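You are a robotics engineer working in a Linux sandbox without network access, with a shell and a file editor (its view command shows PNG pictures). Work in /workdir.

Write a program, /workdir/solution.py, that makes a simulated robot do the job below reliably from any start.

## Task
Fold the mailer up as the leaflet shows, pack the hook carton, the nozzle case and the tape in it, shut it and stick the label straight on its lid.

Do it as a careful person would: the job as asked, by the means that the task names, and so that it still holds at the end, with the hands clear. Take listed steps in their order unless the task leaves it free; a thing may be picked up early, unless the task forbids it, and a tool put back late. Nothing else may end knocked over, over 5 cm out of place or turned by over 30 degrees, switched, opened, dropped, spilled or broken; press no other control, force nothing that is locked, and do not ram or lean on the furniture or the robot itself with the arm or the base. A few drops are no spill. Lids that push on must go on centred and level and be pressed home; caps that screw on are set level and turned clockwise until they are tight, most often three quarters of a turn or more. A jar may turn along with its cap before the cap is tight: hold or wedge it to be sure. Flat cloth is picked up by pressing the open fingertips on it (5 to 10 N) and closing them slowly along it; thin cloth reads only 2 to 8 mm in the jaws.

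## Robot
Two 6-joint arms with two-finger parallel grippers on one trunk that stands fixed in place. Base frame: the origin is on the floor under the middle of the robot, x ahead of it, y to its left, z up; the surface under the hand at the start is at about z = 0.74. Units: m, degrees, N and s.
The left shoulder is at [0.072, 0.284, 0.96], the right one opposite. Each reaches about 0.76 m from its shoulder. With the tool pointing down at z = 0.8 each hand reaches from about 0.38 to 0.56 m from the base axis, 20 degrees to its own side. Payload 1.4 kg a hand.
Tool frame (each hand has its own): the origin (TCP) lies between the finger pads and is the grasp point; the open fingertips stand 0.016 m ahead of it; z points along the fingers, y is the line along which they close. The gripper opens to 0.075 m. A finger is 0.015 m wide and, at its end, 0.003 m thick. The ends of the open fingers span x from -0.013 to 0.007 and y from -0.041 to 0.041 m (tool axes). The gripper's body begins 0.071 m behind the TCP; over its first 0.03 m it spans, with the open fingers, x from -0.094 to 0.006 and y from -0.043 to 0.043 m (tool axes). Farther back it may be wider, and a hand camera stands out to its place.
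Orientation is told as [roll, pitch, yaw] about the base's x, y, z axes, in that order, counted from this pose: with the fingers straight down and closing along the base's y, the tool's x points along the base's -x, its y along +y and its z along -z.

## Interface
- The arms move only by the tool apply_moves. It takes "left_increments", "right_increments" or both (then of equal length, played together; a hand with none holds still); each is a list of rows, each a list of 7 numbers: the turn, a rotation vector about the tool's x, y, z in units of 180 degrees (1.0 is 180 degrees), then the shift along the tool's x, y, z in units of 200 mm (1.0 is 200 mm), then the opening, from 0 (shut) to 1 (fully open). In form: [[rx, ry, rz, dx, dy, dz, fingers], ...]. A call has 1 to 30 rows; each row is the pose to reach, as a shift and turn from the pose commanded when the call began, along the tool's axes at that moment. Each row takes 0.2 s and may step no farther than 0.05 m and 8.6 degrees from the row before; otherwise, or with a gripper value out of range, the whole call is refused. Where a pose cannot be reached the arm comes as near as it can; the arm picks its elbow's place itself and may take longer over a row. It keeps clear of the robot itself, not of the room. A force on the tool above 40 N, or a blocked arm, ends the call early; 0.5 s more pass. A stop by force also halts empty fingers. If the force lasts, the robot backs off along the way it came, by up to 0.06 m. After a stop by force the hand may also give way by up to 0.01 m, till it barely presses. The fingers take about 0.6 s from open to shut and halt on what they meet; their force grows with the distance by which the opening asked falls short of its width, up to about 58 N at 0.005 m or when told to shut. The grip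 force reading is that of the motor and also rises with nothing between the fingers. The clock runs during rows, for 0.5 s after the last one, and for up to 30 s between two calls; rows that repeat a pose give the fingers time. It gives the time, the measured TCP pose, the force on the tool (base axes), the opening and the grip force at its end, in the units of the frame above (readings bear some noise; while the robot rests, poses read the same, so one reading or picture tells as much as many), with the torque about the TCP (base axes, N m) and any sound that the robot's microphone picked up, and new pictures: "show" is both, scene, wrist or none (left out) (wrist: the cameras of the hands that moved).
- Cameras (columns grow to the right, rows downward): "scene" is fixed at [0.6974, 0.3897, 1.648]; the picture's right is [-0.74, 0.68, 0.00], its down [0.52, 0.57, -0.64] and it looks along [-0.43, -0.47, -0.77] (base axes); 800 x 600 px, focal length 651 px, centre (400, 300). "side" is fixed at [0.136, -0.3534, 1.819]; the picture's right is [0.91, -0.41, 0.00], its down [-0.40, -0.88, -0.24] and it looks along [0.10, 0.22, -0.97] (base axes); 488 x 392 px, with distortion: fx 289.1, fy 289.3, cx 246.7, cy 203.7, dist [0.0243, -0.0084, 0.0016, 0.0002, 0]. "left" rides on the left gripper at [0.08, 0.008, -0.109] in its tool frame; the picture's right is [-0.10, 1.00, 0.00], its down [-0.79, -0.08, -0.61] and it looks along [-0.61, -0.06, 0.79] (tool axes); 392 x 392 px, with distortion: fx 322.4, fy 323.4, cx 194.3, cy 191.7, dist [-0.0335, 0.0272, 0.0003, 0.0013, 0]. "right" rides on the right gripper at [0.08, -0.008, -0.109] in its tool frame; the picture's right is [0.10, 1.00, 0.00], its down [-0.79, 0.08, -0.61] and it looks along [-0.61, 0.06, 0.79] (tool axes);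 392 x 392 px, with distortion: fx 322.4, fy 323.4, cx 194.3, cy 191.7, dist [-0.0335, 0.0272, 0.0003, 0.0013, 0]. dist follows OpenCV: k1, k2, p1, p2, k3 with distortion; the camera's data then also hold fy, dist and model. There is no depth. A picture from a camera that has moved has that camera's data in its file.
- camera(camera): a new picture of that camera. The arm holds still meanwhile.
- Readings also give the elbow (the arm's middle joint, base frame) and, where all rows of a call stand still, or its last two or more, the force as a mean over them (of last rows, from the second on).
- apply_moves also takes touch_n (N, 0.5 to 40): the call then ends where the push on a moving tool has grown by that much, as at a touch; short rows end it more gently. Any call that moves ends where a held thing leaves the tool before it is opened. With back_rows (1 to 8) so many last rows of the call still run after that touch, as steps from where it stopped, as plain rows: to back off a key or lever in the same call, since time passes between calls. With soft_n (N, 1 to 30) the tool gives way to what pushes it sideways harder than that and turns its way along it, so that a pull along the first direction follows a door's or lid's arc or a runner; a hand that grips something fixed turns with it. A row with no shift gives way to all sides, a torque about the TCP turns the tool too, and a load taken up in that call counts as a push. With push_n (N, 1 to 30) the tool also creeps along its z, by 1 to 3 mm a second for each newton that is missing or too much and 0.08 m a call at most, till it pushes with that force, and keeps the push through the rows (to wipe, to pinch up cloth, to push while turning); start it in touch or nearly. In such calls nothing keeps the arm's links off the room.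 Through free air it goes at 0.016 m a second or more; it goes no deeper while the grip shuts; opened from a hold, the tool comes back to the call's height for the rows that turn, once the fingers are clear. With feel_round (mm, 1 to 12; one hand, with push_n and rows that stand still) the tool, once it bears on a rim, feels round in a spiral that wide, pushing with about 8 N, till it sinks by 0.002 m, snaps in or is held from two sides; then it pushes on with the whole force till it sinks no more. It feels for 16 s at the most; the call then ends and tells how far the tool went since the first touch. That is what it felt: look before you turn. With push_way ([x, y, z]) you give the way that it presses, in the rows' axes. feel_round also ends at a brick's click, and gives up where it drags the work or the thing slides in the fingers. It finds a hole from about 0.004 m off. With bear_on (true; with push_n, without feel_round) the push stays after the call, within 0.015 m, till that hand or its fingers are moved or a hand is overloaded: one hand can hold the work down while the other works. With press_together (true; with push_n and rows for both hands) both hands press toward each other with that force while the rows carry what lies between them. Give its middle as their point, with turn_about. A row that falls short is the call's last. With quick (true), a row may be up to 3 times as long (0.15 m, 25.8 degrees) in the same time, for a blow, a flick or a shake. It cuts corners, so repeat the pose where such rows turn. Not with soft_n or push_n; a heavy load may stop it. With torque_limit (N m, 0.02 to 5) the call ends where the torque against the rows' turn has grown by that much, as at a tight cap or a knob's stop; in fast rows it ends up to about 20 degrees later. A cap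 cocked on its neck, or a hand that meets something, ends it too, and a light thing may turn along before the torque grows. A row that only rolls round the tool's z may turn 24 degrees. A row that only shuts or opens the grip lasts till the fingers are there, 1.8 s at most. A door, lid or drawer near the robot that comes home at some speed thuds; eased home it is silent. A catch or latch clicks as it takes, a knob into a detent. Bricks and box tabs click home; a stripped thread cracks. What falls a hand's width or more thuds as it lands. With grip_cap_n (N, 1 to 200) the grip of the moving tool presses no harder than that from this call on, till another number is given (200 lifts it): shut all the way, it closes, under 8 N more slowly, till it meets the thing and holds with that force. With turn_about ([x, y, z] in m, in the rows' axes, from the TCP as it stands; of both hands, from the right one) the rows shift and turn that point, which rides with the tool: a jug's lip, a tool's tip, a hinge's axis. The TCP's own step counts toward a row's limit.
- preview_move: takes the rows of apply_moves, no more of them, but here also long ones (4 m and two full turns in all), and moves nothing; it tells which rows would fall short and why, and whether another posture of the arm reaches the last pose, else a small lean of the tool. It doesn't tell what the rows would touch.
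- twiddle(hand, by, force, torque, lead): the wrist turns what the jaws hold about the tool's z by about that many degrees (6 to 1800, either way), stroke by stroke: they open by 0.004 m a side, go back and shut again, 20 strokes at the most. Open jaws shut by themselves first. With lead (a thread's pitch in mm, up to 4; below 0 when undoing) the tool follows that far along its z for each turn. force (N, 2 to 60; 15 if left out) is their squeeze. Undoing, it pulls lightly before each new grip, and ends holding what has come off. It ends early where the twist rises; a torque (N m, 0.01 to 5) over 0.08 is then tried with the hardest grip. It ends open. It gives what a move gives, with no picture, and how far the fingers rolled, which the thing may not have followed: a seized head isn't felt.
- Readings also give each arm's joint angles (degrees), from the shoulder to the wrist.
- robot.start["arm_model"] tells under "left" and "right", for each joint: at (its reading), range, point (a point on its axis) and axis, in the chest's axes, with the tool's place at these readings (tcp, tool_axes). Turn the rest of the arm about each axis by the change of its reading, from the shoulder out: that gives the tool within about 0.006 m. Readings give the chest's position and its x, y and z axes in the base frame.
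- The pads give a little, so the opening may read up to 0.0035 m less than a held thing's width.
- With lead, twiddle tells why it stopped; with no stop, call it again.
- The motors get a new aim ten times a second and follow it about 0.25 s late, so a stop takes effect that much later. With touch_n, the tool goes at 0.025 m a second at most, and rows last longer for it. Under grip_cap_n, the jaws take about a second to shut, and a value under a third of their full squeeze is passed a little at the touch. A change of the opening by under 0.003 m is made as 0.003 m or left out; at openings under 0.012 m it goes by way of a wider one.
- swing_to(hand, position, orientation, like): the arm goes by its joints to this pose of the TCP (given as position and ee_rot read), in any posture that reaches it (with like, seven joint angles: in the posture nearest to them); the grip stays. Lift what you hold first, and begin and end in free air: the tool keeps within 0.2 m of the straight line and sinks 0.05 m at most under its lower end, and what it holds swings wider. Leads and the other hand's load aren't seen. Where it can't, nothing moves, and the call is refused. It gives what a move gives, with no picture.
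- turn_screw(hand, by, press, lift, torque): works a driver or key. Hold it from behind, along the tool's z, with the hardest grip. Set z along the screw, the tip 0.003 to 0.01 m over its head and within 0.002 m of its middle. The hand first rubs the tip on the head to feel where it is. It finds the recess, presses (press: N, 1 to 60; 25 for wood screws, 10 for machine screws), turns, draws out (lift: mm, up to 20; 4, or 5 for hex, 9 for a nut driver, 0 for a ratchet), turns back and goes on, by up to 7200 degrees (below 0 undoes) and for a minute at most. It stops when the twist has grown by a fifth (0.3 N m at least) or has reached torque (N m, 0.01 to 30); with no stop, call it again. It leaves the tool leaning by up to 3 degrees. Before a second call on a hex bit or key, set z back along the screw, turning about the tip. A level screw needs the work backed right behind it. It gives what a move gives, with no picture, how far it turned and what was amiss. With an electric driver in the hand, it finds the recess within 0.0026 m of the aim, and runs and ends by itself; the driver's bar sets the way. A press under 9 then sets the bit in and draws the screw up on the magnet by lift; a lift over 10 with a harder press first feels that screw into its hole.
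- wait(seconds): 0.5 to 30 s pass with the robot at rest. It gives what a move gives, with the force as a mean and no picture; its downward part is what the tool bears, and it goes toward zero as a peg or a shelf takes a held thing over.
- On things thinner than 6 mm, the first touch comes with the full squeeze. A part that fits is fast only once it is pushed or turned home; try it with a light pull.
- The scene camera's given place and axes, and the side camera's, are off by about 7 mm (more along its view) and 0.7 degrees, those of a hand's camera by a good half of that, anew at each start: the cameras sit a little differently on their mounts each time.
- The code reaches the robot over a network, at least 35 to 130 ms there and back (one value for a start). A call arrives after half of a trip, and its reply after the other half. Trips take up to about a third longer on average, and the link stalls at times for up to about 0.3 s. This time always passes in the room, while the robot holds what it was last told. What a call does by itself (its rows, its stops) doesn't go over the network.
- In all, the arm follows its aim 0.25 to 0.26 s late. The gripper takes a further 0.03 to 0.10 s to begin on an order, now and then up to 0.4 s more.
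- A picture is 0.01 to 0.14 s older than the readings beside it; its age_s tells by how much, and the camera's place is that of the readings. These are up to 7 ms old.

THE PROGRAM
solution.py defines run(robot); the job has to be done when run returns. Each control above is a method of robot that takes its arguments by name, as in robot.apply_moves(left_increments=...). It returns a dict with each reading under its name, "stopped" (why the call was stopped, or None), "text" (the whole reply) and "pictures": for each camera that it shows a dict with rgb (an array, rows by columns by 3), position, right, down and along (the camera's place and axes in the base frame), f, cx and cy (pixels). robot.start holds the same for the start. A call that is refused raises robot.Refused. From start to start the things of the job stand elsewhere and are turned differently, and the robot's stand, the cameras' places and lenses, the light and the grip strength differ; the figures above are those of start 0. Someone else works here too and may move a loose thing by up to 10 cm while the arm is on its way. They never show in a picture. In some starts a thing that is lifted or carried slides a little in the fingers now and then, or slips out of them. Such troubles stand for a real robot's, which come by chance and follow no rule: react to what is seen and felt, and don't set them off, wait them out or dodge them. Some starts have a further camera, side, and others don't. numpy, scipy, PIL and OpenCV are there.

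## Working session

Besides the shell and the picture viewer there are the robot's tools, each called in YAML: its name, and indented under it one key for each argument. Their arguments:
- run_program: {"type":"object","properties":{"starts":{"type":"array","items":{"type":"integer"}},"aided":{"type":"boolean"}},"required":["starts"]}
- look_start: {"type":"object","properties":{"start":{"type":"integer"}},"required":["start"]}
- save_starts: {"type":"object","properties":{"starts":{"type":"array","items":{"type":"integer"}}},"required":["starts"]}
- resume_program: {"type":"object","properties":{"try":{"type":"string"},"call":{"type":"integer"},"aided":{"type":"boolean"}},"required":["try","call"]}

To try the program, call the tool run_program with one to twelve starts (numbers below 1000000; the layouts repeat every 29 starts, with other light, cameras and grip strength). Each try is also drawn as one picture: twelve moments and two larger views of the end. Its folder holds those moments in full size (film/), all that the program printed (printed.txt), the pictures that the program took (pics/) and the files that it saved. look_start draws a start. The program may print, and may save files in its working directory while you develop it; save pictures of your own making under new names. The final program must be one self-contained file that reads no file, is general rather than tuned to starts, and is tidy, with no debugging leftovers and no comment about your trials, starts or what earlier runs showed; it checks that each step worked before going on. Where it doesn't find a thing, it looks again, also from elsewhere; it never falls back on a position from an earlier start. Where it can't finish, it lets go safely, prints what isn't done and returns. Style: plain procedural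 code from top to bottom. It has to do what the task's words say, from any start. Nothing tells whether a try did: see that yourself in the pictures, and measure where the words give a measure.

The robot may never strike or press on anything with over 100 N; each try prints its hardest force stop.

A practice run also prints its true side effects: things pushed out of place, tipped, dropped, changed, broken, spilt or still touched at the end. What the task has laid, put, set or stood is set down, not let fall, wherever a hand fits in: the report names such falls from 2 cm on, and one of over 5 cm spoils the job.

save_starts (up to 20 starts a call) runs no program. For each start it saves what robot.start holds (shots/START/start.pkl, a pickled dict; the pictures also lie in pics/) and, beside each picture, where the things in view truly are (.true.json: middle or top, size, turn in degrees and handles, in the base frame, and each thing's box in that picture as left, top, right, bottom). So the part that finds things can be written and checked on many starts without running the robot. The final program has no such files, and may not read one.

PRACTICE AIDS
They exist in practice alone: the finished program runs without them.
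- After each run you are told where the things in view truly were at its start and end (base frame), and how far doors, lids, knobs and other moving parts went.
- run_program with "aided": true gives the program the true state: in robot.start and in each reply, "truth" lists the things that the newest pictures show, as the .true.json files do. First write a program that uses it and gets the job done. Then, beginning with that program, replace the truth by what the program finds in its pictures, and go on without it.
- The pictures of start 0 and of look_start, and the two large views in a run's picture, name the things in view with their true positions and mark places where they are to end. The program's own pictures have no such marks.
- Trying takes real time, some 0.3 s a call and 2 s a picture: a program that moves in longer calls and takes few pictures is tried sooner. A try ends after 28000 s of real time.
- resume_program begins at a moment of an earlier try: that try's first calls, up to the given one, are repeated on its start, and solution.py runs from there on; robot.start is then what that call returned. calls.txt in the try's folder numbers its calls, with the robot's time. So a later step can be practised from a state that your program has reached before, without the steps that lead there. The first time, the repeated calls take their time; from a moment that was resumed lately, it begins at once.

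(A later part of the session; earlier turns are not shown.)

run_program:
  starts: [116,117,118,119,120,121,122,123,124,125,126,128]

```text
start 116: the program ran to its end; ended at 957 s after 668 calls; force stops 0; side effects: none; picture: runs/129_start116/film.png
truly, at the start (base frame, m): mailer middle [0.306, -0.111, 0.741], turned -69.0 degrees; hook carton middle [0.336, -0.546, 0.752], turned 154.0 degrees; mailer inside top [0.31, -0.11, 0.743], turned -69.0 degrees; nozzle case middle [0.375, -0.477, 0.752], turned 144.0 degrees; tape middle [0.415, -0.407, 0.752], turned -30.0 degrees; label middle [0.34, 0.285, 0.815], turned -98.0 degrees; mailer left outer wall middle [0.26, 0.006, 0.741], turned to -0.0 degrees (shut 90.0, open 0.0); mailer left wall top middle [0.247, 0.04, 0.741], turned to 0.0 degrees (shut 90.0, open 0.0); mailer left front ear middle [0.185, -0.036, 0.741], turned to -0.0 degrees (shut 90.0, open 0.0); mailer left back ear middle [0.344, 0.026, 0.741], turned to 0.0 degrees (shut 90.0, open 0.0); mailer front wall middle [0.226, -0.142, 0.741], turned to 0.0 degrees (shut 90.0, open 0.0); mailer back wall middle [0.387, -0.08, 0.741], turned to -0.0 degrees (shut 90.0, open 0.0); mailer left inner wall middle [0.234, 0.073, 0.741], turned to 0.0 degrees (shut 90.0, open 0.0); order tray middle [0.375, -0.477, 0.746], turned 150.0 degrees; mailer left lid wing middle [0.427, 0.05, 0.741], turned to 0.0 degrees (shut 90.0, open 0.0); mailer lid middle [0.466, -0.049, 0.741], turned to -0.0 degrees (shut 90.0, open 0.0)
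truly, at the end (base frame, m): label middle [0.42, -0.1, 0.806], turned -107.0 degrees; label feeder middle [0.376, 0.282, 0.777], turned -99.0 degrees; order tray middle [0.375, -0.477, 0.746], turned 150.0 degrees; mailer right wall top middle [0.401, -0.168, 0.807], turned to 81.9 degrees (shut 90.0, open 0.0); mailer right outer wall middle [0.4, -0.171, 0.774], turned to 89.6 degrees (shut 90.0, open 0.0); mailer right inner wall middle [0.402, -0.164, 0.776], turned to 97.4 degrees (shut 90.0, open 0.0); mailer right lid wing middle [0.404, -0.161, 0.78], turned to 89.1 degrees (shut 90.0, open 0.0); mailer lid middle [0.427, -0.081, 0.804], turned to 91.5 degrees (shut 90.0, open 0.0); mailer front wall middle [0.375, -0.066, 0.774], turned to 89.3 degrees (shut 90.0, open 0.0); mailer back wall middle [0.478, -0.097, 0.774], turned to 91.1 degrees (shut 90.0, open 0.0); mailer left wall top middle [0.453, 0.005, 0.807], turned to 80.9 degrees (shut 90.0, open 0.0); mailer left outer wall middle [0.453, 0.008, 0.774], turned to 89.6 degrees (shut 90.0, open 0.0); mailer left lid wing middle [0.452, -0.003, 0.78], turned to 89.1 degrees (shut 90.0, open 0.0)
truly, parts that move: mailer left outer wall turns from 90 (shut) to 0 (open) degrees: -0 at the start, -0 to 93 on the way, 89.6 at the end; mailer left wall top turns from 90 (shut) to 0 (open) degrees: 0 at the start, 0 to 99.1 on the way, 80.9 at the end; mailer left front ear turns from 90 (shut) to 0 (open) degrees: -0 at the start, -0 to 141.6 on the way, 89.5 at the end; mailer left back ear turns from 90 (shut) to 0 (open) degrees: 0 at the start, -1.2 to 138.5 on the way, 89.5 at the end; mailer front wall turns from 90 (shut) to 0 (open) degrees: 0 at the start, -0.2 to 113.3 on the way, 89.3 at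 the end; mailer back wall turns from 90 (shut) to 0 (open) degrees: -0 at the start, -0 to 139.4 on the way, 91.1 at the end; mailer left inner wall turns from 90 (shut) to 0 (open) degrees: 0 at the start, 0 to 104.7 on the way, 98.4 at the end; mailer left lid wing turns from 90 (shut) to 0 (open) degrees: 0 at the start, 0 to 159.8 on the way, 89.1 at the end
The mailer is folded, packed, shut and labelled.

start 117: the program ran to its end; ended at 861 s after 633 calls; force stops 1, the hardest at 40 N; side effects: none; picture: runs/129_start117/film.png
truly, at the start (base frame, m): mailer middle [0.438, -0.13, 0.741], turned -101.0 degrees; hook carton middle [0.455, -0.489, 0.752], turned 142.0 degrees; mailer inside top [0.441, -0.13, 0.743], turned -101.0 degrees; nozzle case middle [0.508, -0.429, 0.752], turned 132.0 degrees; tape middle [0.562, -0.37, 0.752], turned -42.0 degrees; label middle [0.423, 0.315, 0.815], turned -117.0 degrees; mailer left front ear middle [0.377, -0.001, 0.741], turned to -0.0 degrees (shut 90.0, open 0.0); mailer front wall middle [0.353, -0.113, 0.741], turned to 0.0 degrees (shut 90.0, open 0.0); mailer left outer wall middle [0.462, -0.006, 0.741], turned to -0.0 degrees (shut 90.0, open 0.0); mailer left wall top middle [0.469, 0.029, 0.741], turned to 0.0 degrees (shut 90.0, open 0.0); mailer left inner wall middle [0.476, 0.064, 0.741], turned to 0.0 degrees (shut 90.0, open 0.0); mailer right front ear middle [0.332, -0.224, 0.741], turned to -0.0 degrees (shut 90.0, open 0.0); mailer left back ear middle [0.543, -0.035, 0.741], turned to 0.0 degrees (shut 90.0, open 0.0); mailer right outer wall middle [0.413, -0.253, 0.741], turned to -0.0 degrees (shut 90.0, open 0.0); mailer back wall middle [0.523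, -0.147, 0.741], turned to -0.0 degrees (shut 90.0, open 0.0); mailer right wall top middle [0.406, -0.288, 0.741], turned to 0.0 degrees (shut 90.0, open 0.0)
truly, at the end (base frame, m): label middle [0.411, -0.094, 0.806], turned -105.0 degrees; label feeder middle [0.458, 0.299, 0.777], turned -117.0 degrees; mailer right wall top middle [0.39, -0.165, 0.807], turned to 80.6 degrees (shut 90.0, open 0.0); mailer right outer wall middle [0.389, -0.168, 0.774], turned to 89.6 degrees (shut 90.0, open 0.0); mailer right lid wing middle [0.394, -0.158, 0.78], turned to 89.1 degrees (shut 90.0, open 0.0); order tray middle [0.509, -0.429, 0.746], turned 138.0 degrees; mailer lid middle [0.415, -0.078, 0.804], turned to 91.4 degrees (shut 90.0, open 0.0); mailer front wall middle [0.362, -0.063, 0.774], turned to 89.3 degrees (shut 90.0, open 0.0); mailer back wall middle [0.466, -0.092, 0.774], turned to 91.1 degrees (shut 90.0, open 0.0); mailer left wall top middle [0.439, 0.009, 0.807], turned to 81.1 degrees (shut 90.0, open 0.0); mailer left outer wall middle [0.44, 0.012, 0.774], turned to 89.6 degrees (shut 90.0, open 0.0); mailer left inner wall middle [0.438, 0.005, 0.776], turned to 98.2 degrees (shut 90.0, open 0.0); mailer left lid wing middle [0.438, 0.001, 0.78], turned to 89.1 degrees (shut 90.0, open 0.0)
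truly, parts that move: mailer left front ear turns from 90 (shut) to 0 (open) degrees: -0 at the start, -0 to 137.2 on the way, 89.5 at the end; mailer front wall turns from 90 (shut) to 0 (open) degrees: 0 at the start, 0 to 113.8 on the way, 89.3 at the end; mailer left outer wall turns from 90 (shut) to 0 (open) degrees: -0 at the start, -0 to 90.5 on the way, 89.6 at the end; mailer left wall top turns from 90 (shut) to 0 (open) degrees: 0 at the start, 0 to 98.9 on the way, 81.1 at the end; mailer left inner wall turns from 90 (shut) to 0 (open) degrees: 0 at the start, 0 to 108.6 on the way, 98.2 at the end; mailer right front ear turns from 90 (shut) to 0 (open) degrees: -0 at the start, -0 to 139.7 on the way, 89.5 at the end; mailer left back ear turns from 90 (shut) to 0 (open) degrees: 0 at the start, -0.6 to 135.2 on the way, 89.5 at the end; mailer right outer wall turns from 90 (shut) to 0 (open) degrees: -0 at the start, -0 to 91.6 on the way, 89.6 at the end
The mailer is folded, packed, shut and labelled.

start 118: the program ran to its end; ended at 399 s after 306 calls; force stops 0; side effects: none; picture: runs/129_start118/film.png
truly, at the start (base frame, m): mailer middle [0.318, -0.106, 0.741], turned -92.0 degrees; hook carton middle [0.529, -0.416, 0.752], turned -64.0 degrees; mailer inside top [0.322, -0.106, 0.743], turned -92.0 degrees; nozzle case middle [0.455, -0.446, 0.752], turned -74.0 degrees; tape middle [0.381, -0.476, 0.752], turned 112.0 degrees; label middle [0.363, 0.265, 0.815], turned -107.0 degrees; mailer left front ear middle [0.237, 0.011, 0.741], turned to -0.0 degrees (shut 90.0, open 0.0); mailer left outer wall middle [0.322, 0.02, 0.741], turned to -0.0 degrees (shut 90.0, open 0.0); mailer front wall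 middle [0.232, -0.103, 0.741], turned to 0.0 degrees (shut 90.0, open 0.0); mailer right inner wall middle [0.311, -0.303, 0.741], turned to 0.0 degrees (shut 90.0, open 0.0); mailer left wall top middle [0.324, 0.056, 0.741], turned to 0.0 degrees (shut 90.0, open 0.0); mailer right wall top middle [0.312, -0.268, 0.741], turned to 0.0 degrees (shut 90.0, open 0.0); order tray middle [0.455, -0.446, 0.746], turned -68.0 degrees; mailer left inner wall middle [0.325, 0.091, 0.741], turned to 0.0 degrees (shut 90.0, open 0.0); mailer left back ear middle [0.407, 0.004, 0.741], turned to 0.0 degrees (shut 90.0, open 0.0); mailer back wall middle [0.404, -0.109, 0.741], turned to -0.0 degrees (shut 90.0, open 0.0)
truly, at the end (base frame, m): mailer middle [0.332, -0.03, 0.741], turned -106.0 degrees; hook carton middle [0.529, -0.416, 0.752], turned -64.0 degrees; mailer inside top [0.336, -0.032, 0.743], turned -106.0 degrees; nozzle case middle [0.455, -0.446, 0.752], turned -74.0 degrees; tape middle [0.381, -0.476, 0.752], turned 112.0 degrees; label middle [0.363, 0.265, 0.815], turned -107.0 degrees; mailer right inner wall middle [0.289, -0.177, 0.826], turned to 1.0 degrees (shut 90.0, open 0.0); label feeder middle [0.399, 0.255, 0.777], turned -107.0 degrees; mailer right lid wing middle [0.412, -0.163, 0.843], turned to -15.8 degrees (shut 90.0, open 0.0); mailer right wall top middle [0.294, -0.161, 0.795], turned to 11.2 degrees (shut 90.0, open 0.0); order tray middle [0.455, -0.446, 0.746], turned -68.0 degrees; mailer right outer wall middle [0.3, -0.14, 0.767], turned to 50.3 degrees (shut 90.0, open 0.0); mailer right back ear middle [0.351, -0.136, 0.78], turned to 75.8 degrees (shut 90.0, open 0.0); mailer left inner wall middle [0.387, 0.159, 0.743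], turned to 0.8 degrees (shut 90.0, open 0.0); mailer right front ear middle [0.262, -0.107, 0.78], turned to 82.3 degrees (shut 90.0, open 0.0); mailer left front ear middle [0.3, 0.097, 0.77], turned to 1.4 degrees (shut 90.0, open 0.0)
truly, parts that move: mailer left front ear turns from 90 (shut) to 0 (open) degrees: -0 at the start, -0 to 1.4 on the way, 1.4 at the end; mailer left outer wall turns from 90 (shut) to 0 (open) degrees: -0 at the start, -0 to 2.6 on the way, 2.4 at the end; mailer front wall turns from 90 (shut) to 0 (open) degrees: 0 at the start, 0 to 114.6 on the way, 65.6 at the end; mailer right inner wall turns from 90 (shut) to 0 (open) degrees: 0 at the start, -0.1 to 13.2 on the way, 1 at the end; mailer left wall top turns from 90 (shut) to 0 (open) degrees: 0 at the start, 0 to 14.1 on the way, 0.7 at the end; mailer right wall top turns from 90 (shut) to 0 (open) degrees: 0 at the start, 0 to 24.2 on the way, 11.2 at the end; mailer left inner wall turns from 90 (shut) to 0 (open) degrees: 0 at the start, 0 to 7.7 on the way, 0.8 at the end; mailer left back ear turns from 90 (shut) to 0 (open) degrees: 0 at the start, -1.2 to 0 on the way, -1.1 at the end
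Stopped: the mailer is not seen as it should be. Not done: folding the ears in, locking the side walls, packing, folding the flap and the wings, shutting the lid, labelling.

start 119: the program ran to its end; ended at 820 s after 601 calls; force stops 0; side effects: none; picture: runs/129_start119/film.png
truly, at the start (base frame, m): mailer middle [0.383, 0.001, 0.741], turned -93.0 degrees; hook carton middle [0.496, -0.471, 0.752], turned -171.0 degrees; mailer inside top [0.387, 0.0, 0.743], turned -93.0 degrees; nozzle case middle [0.489, -0.391, 0.752], turned 179.0 degrees; tape middle [0.483, -0.311, 0.752], turned 5.0 degrees; label middle [0.387, 0.372, 0.815], turned -120.0 degrees; mailer front wall middle [0.297, 0.005, 0.741], turned to 0.0 degrees (shut 90.0, open 0.0); mailer right inner wall middle [0.373, -0.196, 0.741], turned to 0.0 degrees (shut 90.0, open 0.0); mailer right wall top middle [0.375, -0.161, 0.741], turned to 0.0 degrees (shut 90.0, open 0.0); mailer left front ear middle [0.303, 0.118, 0.741], turned to -0.0 degrees (shut 90.0, open 0.0); mailer right outer wall middle [0.377, -0.125, 0.741], turned to -0.0 degrees (shut 90.0, open 0.0); mailer right front ear middle [0.292, -0.109, 0.741], turned to -0.0 degrees (shut 90.0, open 0.0); mailer left outer wall middle [0.389, 0.126, 0.741], turned to -0.0 degrees (shut 90.0, open 0.0); mailer right back ear middle [0.462, -0.117, 0.741], turned to 0.0 degrees (shut 90.0, open 0.0); mailer left wall top middle [0.39, 0.162, 0.741], turned to 0.0 degrees (shut 90.0, open 0.0); mailer back wall middle [0.469, -0.003, 0.741], turned to -0.0 degrees (shut 90.0, open 0.0)
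truly, at the end (base frame, m): label middle [0.412, -0.077, 0.806], turned -105.0 degrees; label feeder middle [0.419, 0.353, 0.777], turned -120.0 degrees; mailer right wall top middle [0.394, -0.149, 0.807], turned to 80.6 degrees (shut 90.0, open 0.0); order tray middle [0.489, -0.391, 0.746], turned -175.0 degrees; mailer right outer wall middle [0.393, -0.152, 0.774], turned to 89.6 degrees (shut 90.0, open 0.0); mailer right inner wall middle [0.395, -0.145, 0.776], turned to 98.7 degrees (shut 90.0, open 0.0); mailer right lid wing middle [0.397, -0.141, 0.78], turned to 89.1 degrees (shut 90.0, open 0.0); mailer lid middle [0.418, -0.062, 0.804], turned to 91.5 degrees (shut 90.0, open 0.0); mailer front wall middle [0.365, -0.047, 0.774], turned to 89.3 degrees (shut 90.0, open 0.0); mailer back wall middle [0.469, -0.076, 0.774], turned to 91.1 degrees (shut 90.0, open 0.0); mailer left wall top middle [0.441, 0.026, 0.807], turned to 83.4 degrees (shut 90.0, open 0.0); mailer left outer wall middle [0.442, 0.029, 0.774], turned to 89.6 degrees (shut 90.0, open 0.0); mailer left lid wing middle [0.44, 0.018, 0.78], turned to 89.1 degrees (shut 90.0, open 0.0)
truly, parts that move: mailer front wall turns from 90 (shut) to 0 (open) degrees: 0 at the start, -0.1 to 112.6 on the way, 89.3 at the end; mailer right inner wall turns from 90 (shut) to 0 (open) degrees: 0 at the start, -0.1 to 108.4 on the way, 98.7 at the end; mailer right wall top turns from 90 (shut) to 0 (open) degrees: 0 at the start, 0 to 98.9 on the way, 80.6 at the end; mailer left front ear turns from 90 (shut) to 0 (open) degrees: -0 at the start, -0 to 140.1 on the way, 89.5 at the end; mailer right outer wall turns from 90 (shut) to 0 (open) degrees: -0 at the start, -0 to 91.9 on the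 way, 89.6 at the end; mailer right front ear turns from 90 (shut) to 0 (open) degrees: -0 at the start, -0 to 139.6 on the way, 89.5 at the end; mailer left outer wall turns from 90 (shut) to 0 (open) degrees: -0 at the start, -0 to 91.4 on the way, 89.6 at the end; mailer right back ear turns from 90 (shut) to 0 (open) degrees: 0 at the start, -13.1 to 134.2 on the way, 89.5 at the end
The mailer is folded, packed, shut and labelled.

start 120: the program ran to its end; ended at 869 s after 640 calls; force stops 0; side effects: none; picture: runs/129_start120/film.png
truly, at the start (base frame, m): mailer middle [0.266, -0.078, 0.741], turned -96.0 degrees; hook carton middle [0.383, -0.309, 0.752], turned -15.0 degrees; mailer inside top [0.27, -0.079, 0.743], turned -96.0 degrees; nozzle case middle [0.358, -0.385, 0.752], turned -25.0 degrees; tape middle [0.332, -0.46, 0.752], turned 161.0 degrees; label middle [0.286, 0.362, 0.815], turned -79.0 degrees; mailer left outer wall middle [0.279, 0.047, 0.741], turned to -0.0 degrees (shut 90.0, open 0.0); mailer left wall top middle [0.282, 0.083, 0.741], turned to 0.0 degrees (shut 90.0, open 0.0); mailer left back ear middle [0.362, 0.027, 0.741], turned to 0.0 degrees (shut 90.0, open 0.0); mailer left front ear middle [0.193, 0.043, 0.741], turned to -0.0 degrees (shut 90.0, open 0.0); mailer left inner wall middle [0.286, 0.118, 0.741], turned to 0.0 degrees (shut 90.0, open 0.0); mailer back wall middle [0.352, -0.087, 0.741], turned to -0.0 degrees (shut 90.0, open 0.0); mailer front wall middle [0.18, -0.07, 0.741], turned to 0.0 degrees (shut 90.0, open 0.0); mailer left lid wing middle [0.447, 0.01, 0.741], turned to 0.0 degrees (shut 90.0, open 0.0); mailer lid middle [0.437, -0.095, 0.741], turned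 to -0.0 degrees (shut 90.0, open 0.0); order tray middle [0.358, -0.385, 0.746], turned -19.0 degrees
truly, at the end (base frame, m): label middle [0.419, -0.041, 0.806], turned -106.0 degrees; label feeder middle [0.323, 0.369, 0.777], turned -79.0 degrees; order tray middle [0.358, -0.385, 0.746], turned -19.0 degrees; mailer right wall top middle [0.4, -0.11, 0.807], turned to 82.3 degrees (shut 90.0, open 0.0); mailer right outer wall middle [0.399, -0.113, 0.774], turned to 89.6 degrees (shut 90.0, open 0.0); mailer right inner wall middle [0.401, -0.106, 0.775], turned to 97.0 degrees (shut 90.0, open 0.0); mailer left wall top middle [0.449, 0.064, 0.807], turned to 81.1 degrees (shut 90.0, open 0.0); mailer left outer wall middle [0.45, 0.067, 0.774], turned to 89.6 degrees (shut 90.0, open 0.0); mailer lid middle [0.424, -0.023, 0.804], turned to 91.5 degrees (shut 90.0, open 0.0); mailer front wall middle [0.372, -0.008, 0.774], turned to 89.3 degrees (shut 90.0, open 0.0)
truly, parts that move: mailer left outer wall turns from 90 (shut) to 0 (open) degrees: -0 at the start, -0 to 92 on the way, 89.6 at the end; mailer left wall top turns from 90 (shut) to 0 (open) degrees: 0 at the start, 0 to 99.2 on the way, 81.1 at the end; mailer left back ear turns from 90 (shut) to 0 (open) degrees: 0 at the start, -0.1 to 139.9 on the way, 89.5 at the end; mailer left front ear turns from 90 (shut) to 0 (open) degrees: -0 at the start, -0 to 141.6 on the way, 89.5 at the end; mailer left inner wall turns from 90 (shut) to 0 (open) degrees: 0 at the start, 0 to 106.4 on the way, 98.2 at the end; mailer back wall turns from 90 (shut) to 0 (open) degrees: -0 at the start, -0 to 139.2 on the way, 91.1 at the end; mailer front wall turns from 90 (shut) to 0 (open) degrees: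 0 at the start, -0.3 to 112.5 on the way, 89.3 at the end; mailer left lid wing turns from 90 (shut) to 0 (open) degrees: 0 at the start, 0 to 161.2 on the way, 89.1 at the end
The mailer is folded, packed, shut and labelled.

start 121: the program ran to its end; ended at 885 s after 644 calls; force stops 0; side effects: none; picture: runs/129_start121/film.png
truly, at the start (base frame, m): mailer middle [0.355, 0.024, 0.741], turned -77.0 degrees; hook carton middle [0.449, -0.279, 0.752], turned -16.0 degrees; mailer inside top [0.359, 0.025, 0.743], turned -77.0 degrees; nozzle case middle [0.422, -0.354, 0.752], turned -26.0 degrees; tape middle [0.394, -0.429, 0.752], turned 160.0 degrees; label middle [0.369, 0.402, 0.815], turned -99.0 degrees; mailer front wall middle [0.271, 0.005, 0.741], turned to 0.0 degrees (shut 90.0, open 0.0); mailer left front ear middle [0.246, 0.116, 0.741], turned to -0.0 degrees (shut 90.0, open 0.0); mailer left outer wall middle [0.326, 0.147, 0.741], turned to -0.0 degrees (shut 90.0, open 0.0); mailer left wall top middle [0.318, 0.182, 0.741], turned to 0.0 degrees (shut 90.0, open 0.0); mailer right front ear middle [0.298, -0.106, 0.741], turned to -0.0 degrees (shut 90.0, open 0.0); mailer left inner wall middle [0.31, 0.216, 0.741], turned to 0.0 degrees (shut 90.0, open 0.0); mailer back wall middle [0.439, 0.044, 0.741], turned to -0.0 degrees (shut 90.0, open 0.0); mailer left back ear middle [0.412, 0.155, 0.741], turned to 0.0 degrees (shut 90.0, open 0.0); mailer right outer wall middle [0.384, -0.098, 0.741], turned to -0.0 degrees (shut 90.0, open 0.0); mailer right inner wall middle [0.4, -0.167, 0.741], turned to 0.0 degrees (shut 90.0, open 0.0)
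truly, at the end (base frame, m): label middle [0.411, -0.041, 0.806], turned -107.0 degrees; label feeder middle [0.407, 0.397, 0.777], turned -99.0 degrees; order tray middle [0.422, -0.354, 0.746], turned -20.0 degrees; mailer right wall top middle [0.39, -0.112, 0.807], turned to 82.7 degrees (shut 90.0, open 0.0); mailer right outer wall middle [0.389, -0.115, 0.774], turned to 89.6 degrees (shut 90.0, open 0.0); mailer right inner wall middle [0.391, -0.108, 0.775], turned to 96.6 degrees (shut 90.0, open 0.0); mailer left wall top middle [0.442, 0.061, 0.807], turned to 82.2 degrees (shut 90.0, open 0.0); mailer left outer wall middle [0.443, 0.064, 0.774], turned to 89.6 degrees (shut 90.0, open 0.0); mailer lid middle [0.416, -0.026, 0.804], turned to 91.5 degrees (shut 90.0, open 0.0); mailer front wall middle [0.364, -0.01, 0.774], turned to 89.3 degrees (shut 90.0, open 0.0); mailer back wall middle [0.467, -0.041, 0.774], turned to 91.1 degrees (shut 90.0, open 0.0)
truly, parts that move: mailer front wall turns from 90 (shut) to 0 (open) degrees: 0 at the start, -0.2 to 115.3 on the way, 89.3 at the end; mailer left front ear turns from 90 (shut) to 0 (open) degrees: -0 at the start, -0.5 to 140.1 on the way, 89.5 at the end; mailer left outer wall turns from 90 (shut) to 0 (open) degrees: -0 at the start, -0 to 93 on the way, 89.6 at the end; mailer left wall top turns from 90 (shut) to 0 (open) degrees: 0 at the start, 0 to 98.8 on the way, 82.2 at the end; mailer right front ear turns from 90 (shut) to 0 (open) degrees: -0 at the start, -0 to 137.5 on the way, 89.5 at the end; mailer left inner wall turns from 90 (shut) to 0 (open) degrees: 0 at the start, 0 to 111.2 on the way, 97.1 at the end; mailer back wall turns from 90 (shut) to 0 (open) degrees: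 -0 at the start, -0 to 138.7 on the way, 91.1 at the end; mailer left back ear turns from 90 (shut) to 0 (open) degrees: 0 at the start, 0 to 134.7 on the way, 89.5 at the end
The mailer is folded, packed, shut and labelled.

start 122: the program ran to its end; ended at 898 s after 662 calls; force stops 0; side effects: none; picture: runs/129_start122/film.png
truly, at the start (base frame, m): mailer middle [0.318, 0.0, 0.741], turned -71.0 degrees; hook carton middle [0.46, -0.349, 0.752], turned -102.0 degrees; mailer inside top [0.321, 0.002, 0.743], turned -71.0 degrees; nozzle case middle [0.383, -0.327, 0.752], turned -112.0 degrees; tape middle [0.306, -0.305, 0.752], turned 74.0 degrees; label middle [0.386, 0.368, 0.815], turned -116.0 degrees; mailer left outer wall middle [0.276, 0.119, 0.741], turned to -0.0 degrees (shut 90.0, open 0.0); mailer front wall middle [0.236, -0.028, 0.741], turned to 0.0 degrees (shut 90.0, open 0.0); mailer left front ear middle [0.2, 0.08, 0.741], turned to -0.0 degrees (shut 90.0, open 0.0); mailer left wall top middle [0.264, 0.153, 0.741], turned to 0.0 degrees (shut 90.0, open 0.0); mailer back wall middle [0.399, 0.029, 0.741], turned to -0.0 degrees (shut 90.0, open 0.0); mailer left back ear middle [0.36, 0.136, 0.741], turned to 0.0 degrees (shut 90.0, open 0.0); mailer left inner wall middle [0.252, 0.186, 0.741], turned to 0.0 degrees (shut 90.0, open 0.0); mailer right front ear middle [0.275, -0.135, 0.741], turned to -0.0 degrees (shut 90.0, open 0.0); mailer right outer wall middle [0.359, -0.118, 0.741], turned to -0.0 degrees (shut 90.0, open 0.0); mailer right back ear middle [0.436, -0.079, 0.741], turned to 0.0 degrees (shut 90.0, open 0.0)
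truly, at the end (base frame, m): label middle [0.425, -0.075, 0.806], turned -105.0 degrees; label feeder middle [0.418, 0.354, 0.777], turned -116.0 degrees; order tray middle [0.383, -0.327, 0.746], turned -106.0 degrees; mailer right wall top middle [0.406, -0.145, 0.806], turned to 90.4 degrees (shut 90.0, open 0.0); mailer right outer wall middle [0.405, -0.149, 0.774], turned to 89.6 degrees (shut 90.0, open 0.0); mailer right lid wing middle [0.409, -0.138, 0.78], turned to 89.1 degrees (shut 90.0, open 0.0); mailer right inner wall middle [0.407, -0.142, 0.774], turned to 88.9 degrees (shut 90.0, open 0.0); mailer lid middle [0.429, -0.058, 0.804], turned to 91.5 degrees (shut 90.0, open 0.0); mailer front wall middle [0.376, -0.044, 0.774], turned to 89.3 degrees (shut 90.0, open 0.0); mailer back wall middle [0.481, -0.072, 0.774], turned to 91.1 degrees (shut 90.0, open 0.0); mailer left wall top middle [0.452, 0.029, 0.807], turned to 80.7 degrees (shut 90.0, open 0.0); mailer left outer wall middle [0.453, 0.032, 0.774], turned to 89.6 degrees (shut 90.0, open 0.0); mailer left lid wing middle [0.451, 0.021, 0.78], turned to 89.1 degrees (shut 90.0, open 0.0)
truly, parts that move: mailer left outer wall turns from 90 (shut) to 0 (open) degrees: -0 at the start, -0 to 91.2 on the way, 89.6 at the end; mailer front wall turns from 90 (shut) to 0 (open) degrees: 0 at the start, -0.1 to 111.1 on the way, 89.3 at the end; mailer left front ear turns from 90 (shut) to 0 (open) degrees: -0 at the start, -0 to 140.5 on the way, 89.5 at the end; mailer left wall top turns from 90 (shut) to 0 (open) degrees: 0 at the start, 0 to 99.1 on the way, 80.7 at the end; mailer back wall turns from 90 (shut) to 0 (open) degrees: -0 at the start, -0 to 139.3 on the way, 91.1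 at the end; mailer left back ear turns from 90 (shut) to 0 (open) degrees: 0 at the start, -1.3 to 137.2 on the way, 89.5 at the end; mailer left inner wall turns from 90 (shut) to 0 (open) degrees: 0 at the start, 0 to 111 on the way, 98.6 at the end; mailer right front ear turns from 90 (shut) to 0 (open) degrees: -0 at the start, -0 to 139.4 on the way, 89.5 at the end
The mailer is folded, packed, shut and labelled.

start 123: the program ran to its end; ended at 549 s after 420 calls; force stops 0; side effects: none; picture: runs/129_start123/film.png
truly, at the start (base frame, m): mailer middle [0.407, -0.069, 0.741], turned -59.0 degrees; hook carton middle [0.518, -0.391, 0.752], turned 102.0 degrees; mailer inside top [0.411, -0.067, 0.743], turned -59.0 degrees; nozzle case middle [0.597, -0.38, 0.752], turned 92.0 degrees; tape middle [0.676, -0.368, 0.752], turned -82.0 degrees; label middle [0.419, 0.359, 0.815], turned -86.0 degrees; mailer left wall top middle [0.323, 0.069, 0.741], turned to 0.0 degrees (shut 90.0, open 0.0); mailer left front ear middle [0.275, -0.016, 0.741], turned to -0.0 degrees (shut 90.0, open 0.0); mailer left inner wall middle [0.304, 0.099, 0.741], turned to 0.0 degrees (shut 90.0, open 0.0); mailer left outer wall middle [0.342, 0.039, 0.741], turned to -0.0 degrees (shut 90.0, open 0.0); mailer left back ear middle [0.421, 0.073, 0.741], turned to 0.0 degrees (shut 90.0, open 0.0); mailer front wall middle [0.334, -0.114, 0.741], turned to 0.0 degrees (shut 90.0, open 0.0); mailer back wall middle [0.481, -0.024, 0.741], turned to -0.0 degrees (shut 90.0, open 0.0); mailer left lid wing middle [0.498, 0.111, 0.741], turned to 0.0 degrees (shut 90.0, open 0.0); mailer lid middle [0.554, 0.02, 0.741], turned to -0.0 degrees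 (shut 90.0, open 0.0); mailer right front ear middle [0.394, -0.21, 0.741], turned to -0.0 degrees (shut 90.0, open 0.0)
truly, at the end (base frame, m): mailer middle [0.395, -0.077, 0.741], turned -93.0 degrees; hook carton middle [0.518, -0.391, 0.752], turned 102.0 degrees; mailer inside top [0.399, -0.077, 0.743], turned -93.0 degrees; nozzle case middle [0.597, -0.38, 0.752], turned 92.0 degrees; tape middle [0.676, -0.368, 0.752], turned -82.0 degrees; label middle [0.419, 0.359, 0.815], turned -86.0 degrees; label feeder middle [0.457, 0.362, 0.777], turned -86.0 degrees; mailer right lid wing middle [0.459, -0.185, 0.858], turned to -16.3 degrees (shut 90.0, open 0.0); mailer right wall top middle [0.391, -0.167, 0.807], turned to 81.6 degrees (shut 90.0, open 0.0); mailer right outer wall middle [0.391, -0.17, 0.774], turned to 89.6 degrees (shut 90.0, open 0.0); mailer right inner wall middle [0.391, -0.163, 0.776], turned to 97.6 degrees (shut 90.0, open 0.0); mailer right back ear middle [0.423, -0.169, 0.774], turned to 89.5 degrees (shut 90.0, open 0.0); mailer tuck flap middle [0.463, -0.08, 0.94], turned to 0.0 degrees (shut 90.0, open 0.0); mailer lid middle [0.457, -0.08, 0.859], turned to -0.2 degrees (shut 90.0, open 0.0); mailer front wall middle [0.34, -0.074, 0.774], turned to 87.8 degrees (shut 90.0, open 0.0); order tray middle [0.597, -0.38, 0.746], turned 98.0 degrees
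truly, parts that move: mailer left wall top turns from 90 (shut) to 0 (open) degrees: 0 at the start, 0 to 98.4 on the way, 67.6 at the end; mailer left front ear turns from 90 (shut) to 0 (open) degrees: -0 at the start, -0.2 to 134.7 on the way, 86.6 at the end; mailer left inner wall turns from 90 (shut) to 0 (open) degrees: 0 at the start, 0 to 61.6 on the way, 38.9 at the end; mailer left outer wall turns from 90 (shut) to 0 (open) degrees: -0 at the start, -0 to 92.5 on the way, 64.5 at the end; mailer left back ear turns from 90 (shut) to 0 (open) degrees: 0 at the start, 0 to 133.1 on the way, 89.2 at the end; mailer front wall turns from 90 (shut) to 0 (open) degrees: 0 at the start, 0 to 113.1 on the way, 87.8 at the end; mailer back wall turns from 90 (shut) to 0 (open) degrees: -0 at the start, -0.1 to 139.4 on the way, 86 at the end; mailer left lid wing turns from 90 (shut) to 0 (open) degrees: 0 at the start, 0 to 153.9 on the way, 80.4 at the end
Stopped: the left side wall does not lock. Not done: locking the side walls, packing, folding the flap and the wings, shutting the lid, labelling.

start 124: the program ran to its end; ended at 926 s after 662 calls; force stops 1, the hardest at 40 N; side effects: none; picture: runs/129_start124/film.png
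truly, at the start (base frame, m): mailer middle [0.373, -0.129, 0.741], turned -108.0 degrees; hook carton middle [0.551, -0.491, 0.752], turned -124.0 degrees; mailer inside top [0.377, -0.13, 0.743], turned -108.0 degrees; nozzle case middle [0.487, -0.443, 0.752], turned -134.0 degrees; tape middle [0.424, -0.394, 0.752], turned 52.0 degrees; label middle [0.407, 0.303, 0.815], turned -76.0 degrees; mailer left front ear middle [0.326, 0.005, 0.741], turned to -0.0 degrees (shut 90.0, open 0.0); mailer front wall middle [0.291, -0.103, 0.741], turned to 0.0 degrees (shut 90.0, open 0.0); mailer left outer wall middle [0.411, -0.009, 0.741], turned to -0.0 degrees (shut 90.0, open 0.0); mailer left wall top middle [0.422, 0.026, 0.741], turned to 0.0 degrees (shut 90.0, open 0.0); mailer left inner wall middle [0.432, 0.059, 0.741], turned to 0.0 degrees (shut 90.0, open 0.0); mailer right front ear middle [0.257, -0.212, 0.741], turned to -0.0 degrees (shut 90.0, open 0.0); mailer left back ear middle [0.488, -0.046, 0.741], turned to 0.0 degrees (shut 90.0, open 0.0); mailer back wall middle [0.455, -0.155, 0.741], turned to -0.0 degrees (shut 90.0, open 0.0); mailer right outer wall middle [0.335, -0.249, 0.741], turned to -0.0 degrees (shut 90.0, open 0.0); mailer right wall top middle [0.324, -0.283, 0.741], turned to 0.0 degrees (shut 90.0, open 0.0)
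truly, at the end (base frame, m): label middle [0.417, -0.11, 0.806], turned -106.0 degrees; label feeder middle [0.444, 0.313, 0.777], turned -75.0 degrees; mailer right wall top middle [0.398, -0.179, 0.807], turned to 81.7 degrees (shut 90.0, open 0.0); mailer right outer wall middle [0.397, -0.182, 0.774], turned to 89.6 degrees (shut 90.0, open 0.0); mailer right inner wall middle [0.399, -0.175, 0.776], turned to 97.6 degrees (shut 90.0, open 0.0); mailer right lid wing middle [0.402, -0.172, 0.78], turned to 89.1 degrees (shut 90.0, open 0.0); order tray middle [0.487, -0.443, 0.746], turned -128.0 degrees; mailer lid middle [0.424, -0.093, 0.804], turned to 91.5 degrees (shut 90.0, open 0.0); mailer front wall middle [0.372, -0.077, 0.774], turned to 89.3 degrees (shut 90.0, open 0.0); mailer back wall middle [0.475, -0.108, 0.774], turned to 91.1 degrees (shut 90.0, open 0.0); mailer left wall top middle [0.449, -0.006, 0.807], turned to 80.9 degrees (shut 90.0, open 0.0); mailer left inner wall middle [0.448, -0.01, 0.776], turned to 98.4 degrees (shut 90.0, open 0.0)
truly, parts that move: mailer left front ear turns from 90 (shut) to 0 (open) degrees: -0 at the start, -0 to 137.9 on the way, 89.5 at the end; mailer front wall turns from 90 (shut) to 0 (open) degrees: 0 at the start, 0 to 114.3 on the way, 89.3 at the end; mailer left outer wall turns from 90 (shut) to 0 (open) degrees: -0 at the start, -0 to 93.2 on the way, 89.6 at the end; mailer left wall top turns from 90 (shut) to 0 (open) degrees: 0 at the start, 0 to 99.1 on the way, 80.9 at the end; mailer left inner wall turns from 90 (shut) to 0 (open) degrees: 0 at the start, 0 to 107.2 on the way, 98.4 at the end; mailer right front ear turns from 90 (shut) to 0 (open) degrees: -0 at the start,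 -0 to 141.8 on the way, 89.5 at the end; mailer left back ear turns from 90 (shut) to 0 (open) degrees: 0 at the start, -1.2 to 135.8 on the way, 89.5 at the end; mailer back wall turns from 90 (shut) to 0 (open) degrees: -0 at the start, -0.1 to 139.5 on the way, 91.1 at the end
The mailer is folded, packed, shut and labelled.

start 125: the program ran to its end; ended at 865 s after 625 calls; force stops 0; side effects: none; picture: runs/129_start125/film.png
truly, at the start (base frame, m): mailer middle [0.456, -0.051, 0.741], turned -86.0 degrees; hook carton middle [0.54, -0.325, 0.752], turned 17.0 degrees; mailer inside top [0.46, -0.05, 0.743], turned -86.0 degrees; nozzle case middle [0.559, -0.403, 0.752], turned 7.0 degrees; tape middle [0.578, -0.481, 0.752], turned -167.0 degrees; label middle [0.523, 0.37, 0.815], turned -92.0 degrees; mailer left front ear middle [0.363, 0.056, 0.741], turned to -0.0 degrees (shut 90.0, open 0.0); mailer front wall middle [0.37, -0.057, 0.741], turned to 0.0 degrees (shut 90.0, open 0.0); mailer left outer wall middle [0.447, 0.075, 0.741], turned to -0.0 degrees (shut 90.0, open 0.0); mailer left wall top middle [0.444, 0.111, 0.741], turned to 0.0 degrees (shut 90.0, open 0.0); mailer left inner wall middle [0.441, 0.146, 0.741], turned to 0.0 degrees (shut 90.0, open 0.0); mailer right front ear middle [0.38, -0.171, 0.741], turned to -0.0 degrees (shut 90.0, open 0.0); mailer left back ear middle [0.532, 0.069, 0.741], turned to 0.0 degrees (shut 90.0, open 0.0); mailer back wall middle [0.543, -0.044, 0.741], turned to -0.0 degrees (shut 90.0, open 0.0); mailer right outer wall middle [0.466, -0.176, 0.741], turned to -0.0 degrees (shut 90.0, open 0.0); mailer right wall top middle [0.469, -0.212, 0.741],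 turned to 0.0 degrees (shut 90.0, open 0.0)
truly, at the end (base frame, m): label middle [0.414, -0.049, 0.806], turned -106.0 degrees; mailer right wall top middle [0.393, -0.119, 0.807], turned to 81.5 degrees (shut 90.0, open 0.0); mailer right outer wall middle [0.393, -0.122, 0.774], turned to 89.6 degrees (shut 90.0, open 0.0); label feeder middle [0.562, 0.369, 0.777], turned -92.0 degrees; mailer right inner wall middle [0.395, -0.115, 0.776], turned to 97.8 degrees (shut 90.0, open 0.0); mailer right lid wing middle [0.397, -0.112, 0.78], turned to 89.1 degrees (shut 90.0, open 0.0); order tray middle [0.559, -0.403, 0.746], turned 13.0 degrees; mailer left wall top middle [0.444, 0.054, 0.807], turned to 80.6 degrees (shut 90.0, open 0.0); mailer lid middle [0.419, -0.032, 0.804], turned to 91.4 degrees (shut 90.0, open 0.0); mailer left outer wall middle [0.445, 0.057, 0.774], turned to 89.6 degrees (shut 90.0, open 0.0); mailer left lid wing middle [0.444, 0.046, 0.78], turned to 89.1 degrees (shut 90.0, open 0.0); mailer front wall middle [0.367, -0.017, 0.774], turned to 89.3 degrees (shut 90.0, open 0.0); mailer back wall middle [0.47, -0.047, 0.774], turned to 91.1 degrees (shut 90.0, open 0.0)
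truly, parts that move: mailer left front ear turns from 90 (shut) to 0 (open) degrees: -0 at the start, -0 to 140.3 on the way, 89.5 at the end; mailer front wall turns from 90 (shut) to 0 (open) degrees: 0 at the start, -0.4 to 114.7 on the way, 89.3 at the end; mailer left outer wall turns from 90 (shut) to 0 (open) degrees: -0 at the start, -0 to 93 on the way, 89.6 at the end; mailer left wall top turns from 90 (shut) to 0 (open) degrees: 0 at the start, 0 to 99.2 on the way, 80.6 at the end; mailer left inner wall turns from 90 (shut) to 0 (open) degrees: 0 at the start, 0 to 110.1 on the way, 98.7 at the end; mailer right front ear turns from 90 (shut) to 0 (open) degrees: -0 at the start, -0 to 141.3 on the way, 89.5 at the end; mailer left back ear turns from 90 (shut) to 0 (open) degrees: 0 at the start, -1.2 to 132.2 on the way, 89.5 at the end; mailer back wall turns from 90 (shut) to 0 (open) degrees: -0 at the start, -0.1 to 138.4 on the way, 91.1 at the end
The mailer is folded, packed, shut and labelled.

start 126: the program ran to its end; ended at 873 s after 643 calls; force stops 1, the hardest at 40 N; side effects: none; picture: runs/129_start126/film.png
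truly, at the start (base frame, m): mailer middle [0.43, -0.177, 0.741], turned -101.0 degrees; hook carton middle [0.544, -0.429, 0.752], turned 69.0 degrees; mailer inside top [0.433, -0.178, 0.743], turned -101.0 degrees; nozzle case middle [0.616, -0.463, 0.752], turned 59.0 degrees; tape middle [0.688, -0.497, 0.752], turned -115.0 degrees; label middle [0.461, 0.259, 0.815], turned -101.0 degrees; mailer right front ear middle [0.324, -0.272, 0.741], turned to -0.0 degrees (shut 90.0, open 0.0); mailer right wall top middle [0.398, -0.336, 0.741], turned to 0.0 degrees (shut 90.0, open 0.0); mailer right inner wall middle [0.391, -0.37, 0.741], turned to 0.0 degrees (shut 90.0, open 0.0); mailer right outer wall middle [0.405, -0.301, 0.741], turned to -0.0 degrees (shut 90.0, open 0.0); mailer left front ear middle [0.369, -0.049, 0.741], turned to -0.0 degrees (shut 90.0, open 0.0); mailer right back ear middle [0.49, -0.306, 0.741], turned to 0.0 degrees (shut 90.0, open 0.0); mailer front wall middle [0.345, -0.16, 0.741], turned to 0.0 degrees (shut 90.0, open 0.0); mailer left wall top middle [0.462, -0.019, 0.741], turned to 0.0 degrees (shut 90.0, open 0.0); mailer left outer wall middle [0.455, -0.054, 0.741], turned to -0.0 degrees (shut 90.0, open 0.0); mailer left inner wall middle [0.469, 0.016, 0.741], turned to 0.0 degrees (shut 90.0, open 0.0)
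truly, at the end (base frame, m): label middle [0.413, -0.1, 0.806], turned -104.0 degrees; mailer right wall top middle [0.393, -0.17, 0.807], turned to 80.2 degrees (shut 90.0, open 0.0); mailer right outer wall middle [0.392, -0.173, 0.774], turned to 89.7 degrees (shut 90.0, open 0.0); mailer right inner wall middle [0.394, -0.166, 0.776], turned to 99.0 degrees (shut 90.0, open 0.0); mailer right lid wing middle [0.397, -0.163, 0.78], turned to 89.1 degrees (shut 90.0, open 0.0); label feeder middle [0.499, 0.253, 0.777], turned -101.0 degrees; mailer lid middle [0.417, -0.083, 0.804], turned to 91.5 degrees (shut 90.0, open 0.0); mailer front wall middle [0.364, -0.069, 0.774], turned to 89.3 degrees (shut 90.0, open 0.0); mailer back wall middle [0.468, -0.096, 0.774], turned to 91.1 degrees (shut 90.0, open 0.0); order tray middle [0.616, -0.463, 0.746], turned 65.0 degrees; mailer left wall top middle [0.44, 0.005, 0.807], turned to 81.5 degrees (shut 90.0, open 0.0); mailer left lid wing middle [0.439, -0.003, 0.78], turned to 89.1 degrees (shut 90.0, open 0.0); mailer left outer wall middle [0.441, 0.008, 0.774], turned to 89.6 degrees (shut 90.0, open 0.0)
truly, parts that move: mailer right front ear turns from 90 (shut) to 0 (open) degrees: -0 at the start, -0 to 139.6 on the way, 89.5 at the end; mailer right wall top turns from 90 (shut) to 0 (open) degrees: 0 at the start, 0 to 99 on the way, 80.2 at the end; mailer right inner wall turns from 90 (shut) to 0 (open) degrees: 0 at the start, -0.1 to 107.5 on the way, 99 at the end; mailer right outer wall turns from 90 (shut) to 0 (open) degrees: -0 at the start, -0.5 to 92 on the way, 89.7 at the end; mailer left front ear turns from 90 (shut) to 0 (open) degrees: -0 at the start, -0 to 139.2 on the way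, 89.5 at the end; mailer right back ear turns from 90 (shut) to 0 (open) degrees: 0 at the start, -12.1 to 132.5 on the way, 89.5 at the end; mailer front wall turns from 90 (shut) to 0 (open) degrees: 0 at the start, 0 to 113.3 on the way, 89.3 at the end; mailer left wall top turns from 90 (shut) to 0 (open) degrees: 0 at the start, 0 to 99.2 on the way, 81.5 at the end
The mailer is folded, packed, shut and labelled.

start 128: the program ran to its end; ended at 887 s after 645 calls; force stops 0; side effects: none; picture: runs/129_start128/film.png
truly, at the start (base frame, m): mailer middle [0.263, -0.085, 0.741], turned -113.0 degrees; hook carton middle [0.274, -0.362, 0.752], turned -14.0 degrees; mailer inside top [0.267, -0.086, 0.743], turned -113.0 degrees; nozzle case middle [0.249, -0.438, 0.752], turned -24.0 degrees; tape middle [0.223, -0.513, 0.752], turned 162.0 degrees; label middle [0.334, 0.3, 0.815], turned -65.0 degrees; mailer left outer wall middle [0.313, 0.031, 0.741], turned to -0.0 degrees (shut 90.0, open 0.0); mailer front wall middle [0.184, -0.05, 0.741], turned to 0.0 degrees (shut 90.0, open 0.0); mailer left front ear middle [0.23, 0.054, 0.741], turned to -0.0 degrees (shut 90.0, open 0.0); mailer left wall top middle [0.328, 0.064, 0.741], turned to 0.0 degrees (shut 90.0, open 0.0); mailer left back ear middle [0.386, -0.014, 0.741], turned to 0.0 degrees (shut 90.0, open 0.0); mailer back wall middle [0.343, -0.119, 0.741], turned to -0.0 degrees (shut 90.0, open 0.0); mailer left inner wall middle [0.342, 0.096, 0.741], turned to 0.0 degrees (shut 90.0, open 0.0); order tray middle [0.249, -0.438, 0.746], turned -18.0 degrees; mailer right outer wall middle [0.213, -0.2, 0.741], turned to -0.0 degrees (shut 90.0,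 open 0.0); mailer right front ear middle [0.14, -0.155, 0.741], turned to -0.0 degrees (shut 90.0, open 0.0)
truly, at the end (base frame, m): label middle [0.417, -0.08, 0.806], turned -106.0 degrees; label feeder middle [0.36, 0.318, 0.777], turned -67.0 degrees; order tray middle [0.249, -0.437, 0.746], turned -19.0 degrees; mailer right wall top middle [0.397, -0.149, 0.807], turned to 82.9 degrees (shut 90.0, open 0.0); mailer right outer wall middle [0.396, -0.152, 0.774], turned to 89.6 degrees (shut 90.0, open 0.0); mailer right inner wall middle [0.398, -0.146, 0.775], turned to 96.4 degrees (shut 90.0, open 0.0); mailer right lid wing middle [0.401, -0.142, 0.78], turned to 89.1 degrees (shut 90.0, open 0.0); mailer lid middle [0.422, -0.062, 0.804], turned to 91.5 degrees (shut 90.0, open 0.0); mailer front wall middle [0.369, -0.048, 0.774], turned to 89.3 degrees (shut 90.0, open 0.0); mailer back wall middle [0.473, -0.077, 0.774], turned to 91.1 degrees (shut 90.0, open 0.0); mailer left wall top middle [0.446, 0.024, 0.807], turned to 80.2 degrees (shut 90.0, open 0.0); mailer left outer wall middle [0.447, 0.028, 0.774], turned to 89.7 degrees (shut 90.0, open 0.0)
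truly, parts that move: mailer left outer wall turns from 90 (shut) to 0 (open) degrees: -0 at the start, -0 to 92.1 on the way, 89.7 at the end; mailer front wall turns from 90 (shut) to 0 (open) degrees: 0 at the start, -0.3 to 112 on the way, 89.3 at the end; mailer left front ear turns from 90 (shut) to 0 (open) degrees: -0 at the start, -0 to 141.6 on the way, 89.5 at the end; mailer left wall top turns from 90 (shut) to 0 (open) degrees: 0 at the start, 0 to 99.1 on the way, 80.2 at the end; mailer left back ear turns from 90 (shut) to 0 (open) degrees: 0 at the start, -0.2 to 139.7 on the way, 89.5 at the end; mailer back wall turns from 90 (shut) to 0 (open) degrees: -0 at the start, -0 to 139.7 on the way, 91.1 at the end; mailer left inner wall turns from 90 (shut) to 0 (open) degrees: 0 at the start, 0 to 110 on the way, 99.1 at the end; mailer right outer wall turns from 90 (shut) to 0 (open) degrees: -0 at the start, -0 to 90.4 on the way, 89.6 at the end
The mailer is folded, packed, shut and labelled.
```

```bash
cd /workdir/runs/129_start118 && ls . film; tail -42 calls.txt | cut -c1-200; ls pics | tail -40 | grep png | tr '\n' ' '
```

```text
.:
calls.txt
film
film.png
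pics
printed.txt
solution.py

film:
00_0s.png
01_33s.png
02_57s.png
03_87s.png
04_119s.png
05_154s.png
06_187s.png
07_231s.png
08_297s.png
09_356s.png
10_369s.png
11_399s.png
265 342.9 s apply_moves
266 343.7 s apply_moves
267 344.4 s apply_moves
268 346.2 s apply_moves
269 347.8 s apply_moves
270 350.6 s apply_moves
271 353.3 s apply_moves
272 356.4 s apply_moves
273 356.5 s camera
274 356.6 s camera
275 356.6 s camera
276 356.7 s camera
277 360.7 s apply_moves
278 361.7 s apply_moves
279 362.4 s apply_moves
280 365.1 s apply_moves
281 366.3 s apply_moves
282 369.2 s apply_moves
283 369.3 s camera
284 369.4 s camera
285 369.4 s camera
286 369.5 s camera
287 374.6 s apply_moves
288 374.7 s camera
289 374.8 s camera
290 374.8 s camera
291 374.9 s camera
292 379.9 s apply_moves
293 379.9 s camera
294 380.0 s camera
295 380.1 s camera
296 380.1 s camera
297 384.7 s apply_moves
298 386.1 s apply_moves
299 387.0 s apply_moves
300 388.0 s apply_moves
301 391.9 s apply_moves
302 392.6 s apply_moves
303 393.8 s apply_moves
304 394.8 s apply_moves
305 395.5 s apply_moves
306 398.5 s apply_moves
290_scene.png 291_side.png 292_left.png 293_right.png 306_scene.png 307_side.png 308_left.png 309_right.png 316_scene.png 317_side.png 318_left.png 319_right.png 321_scene.png 322_side.png 323_left.png 324_right.png 326_scene.png 327_side.png 328_left.png 329_right.png 
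```

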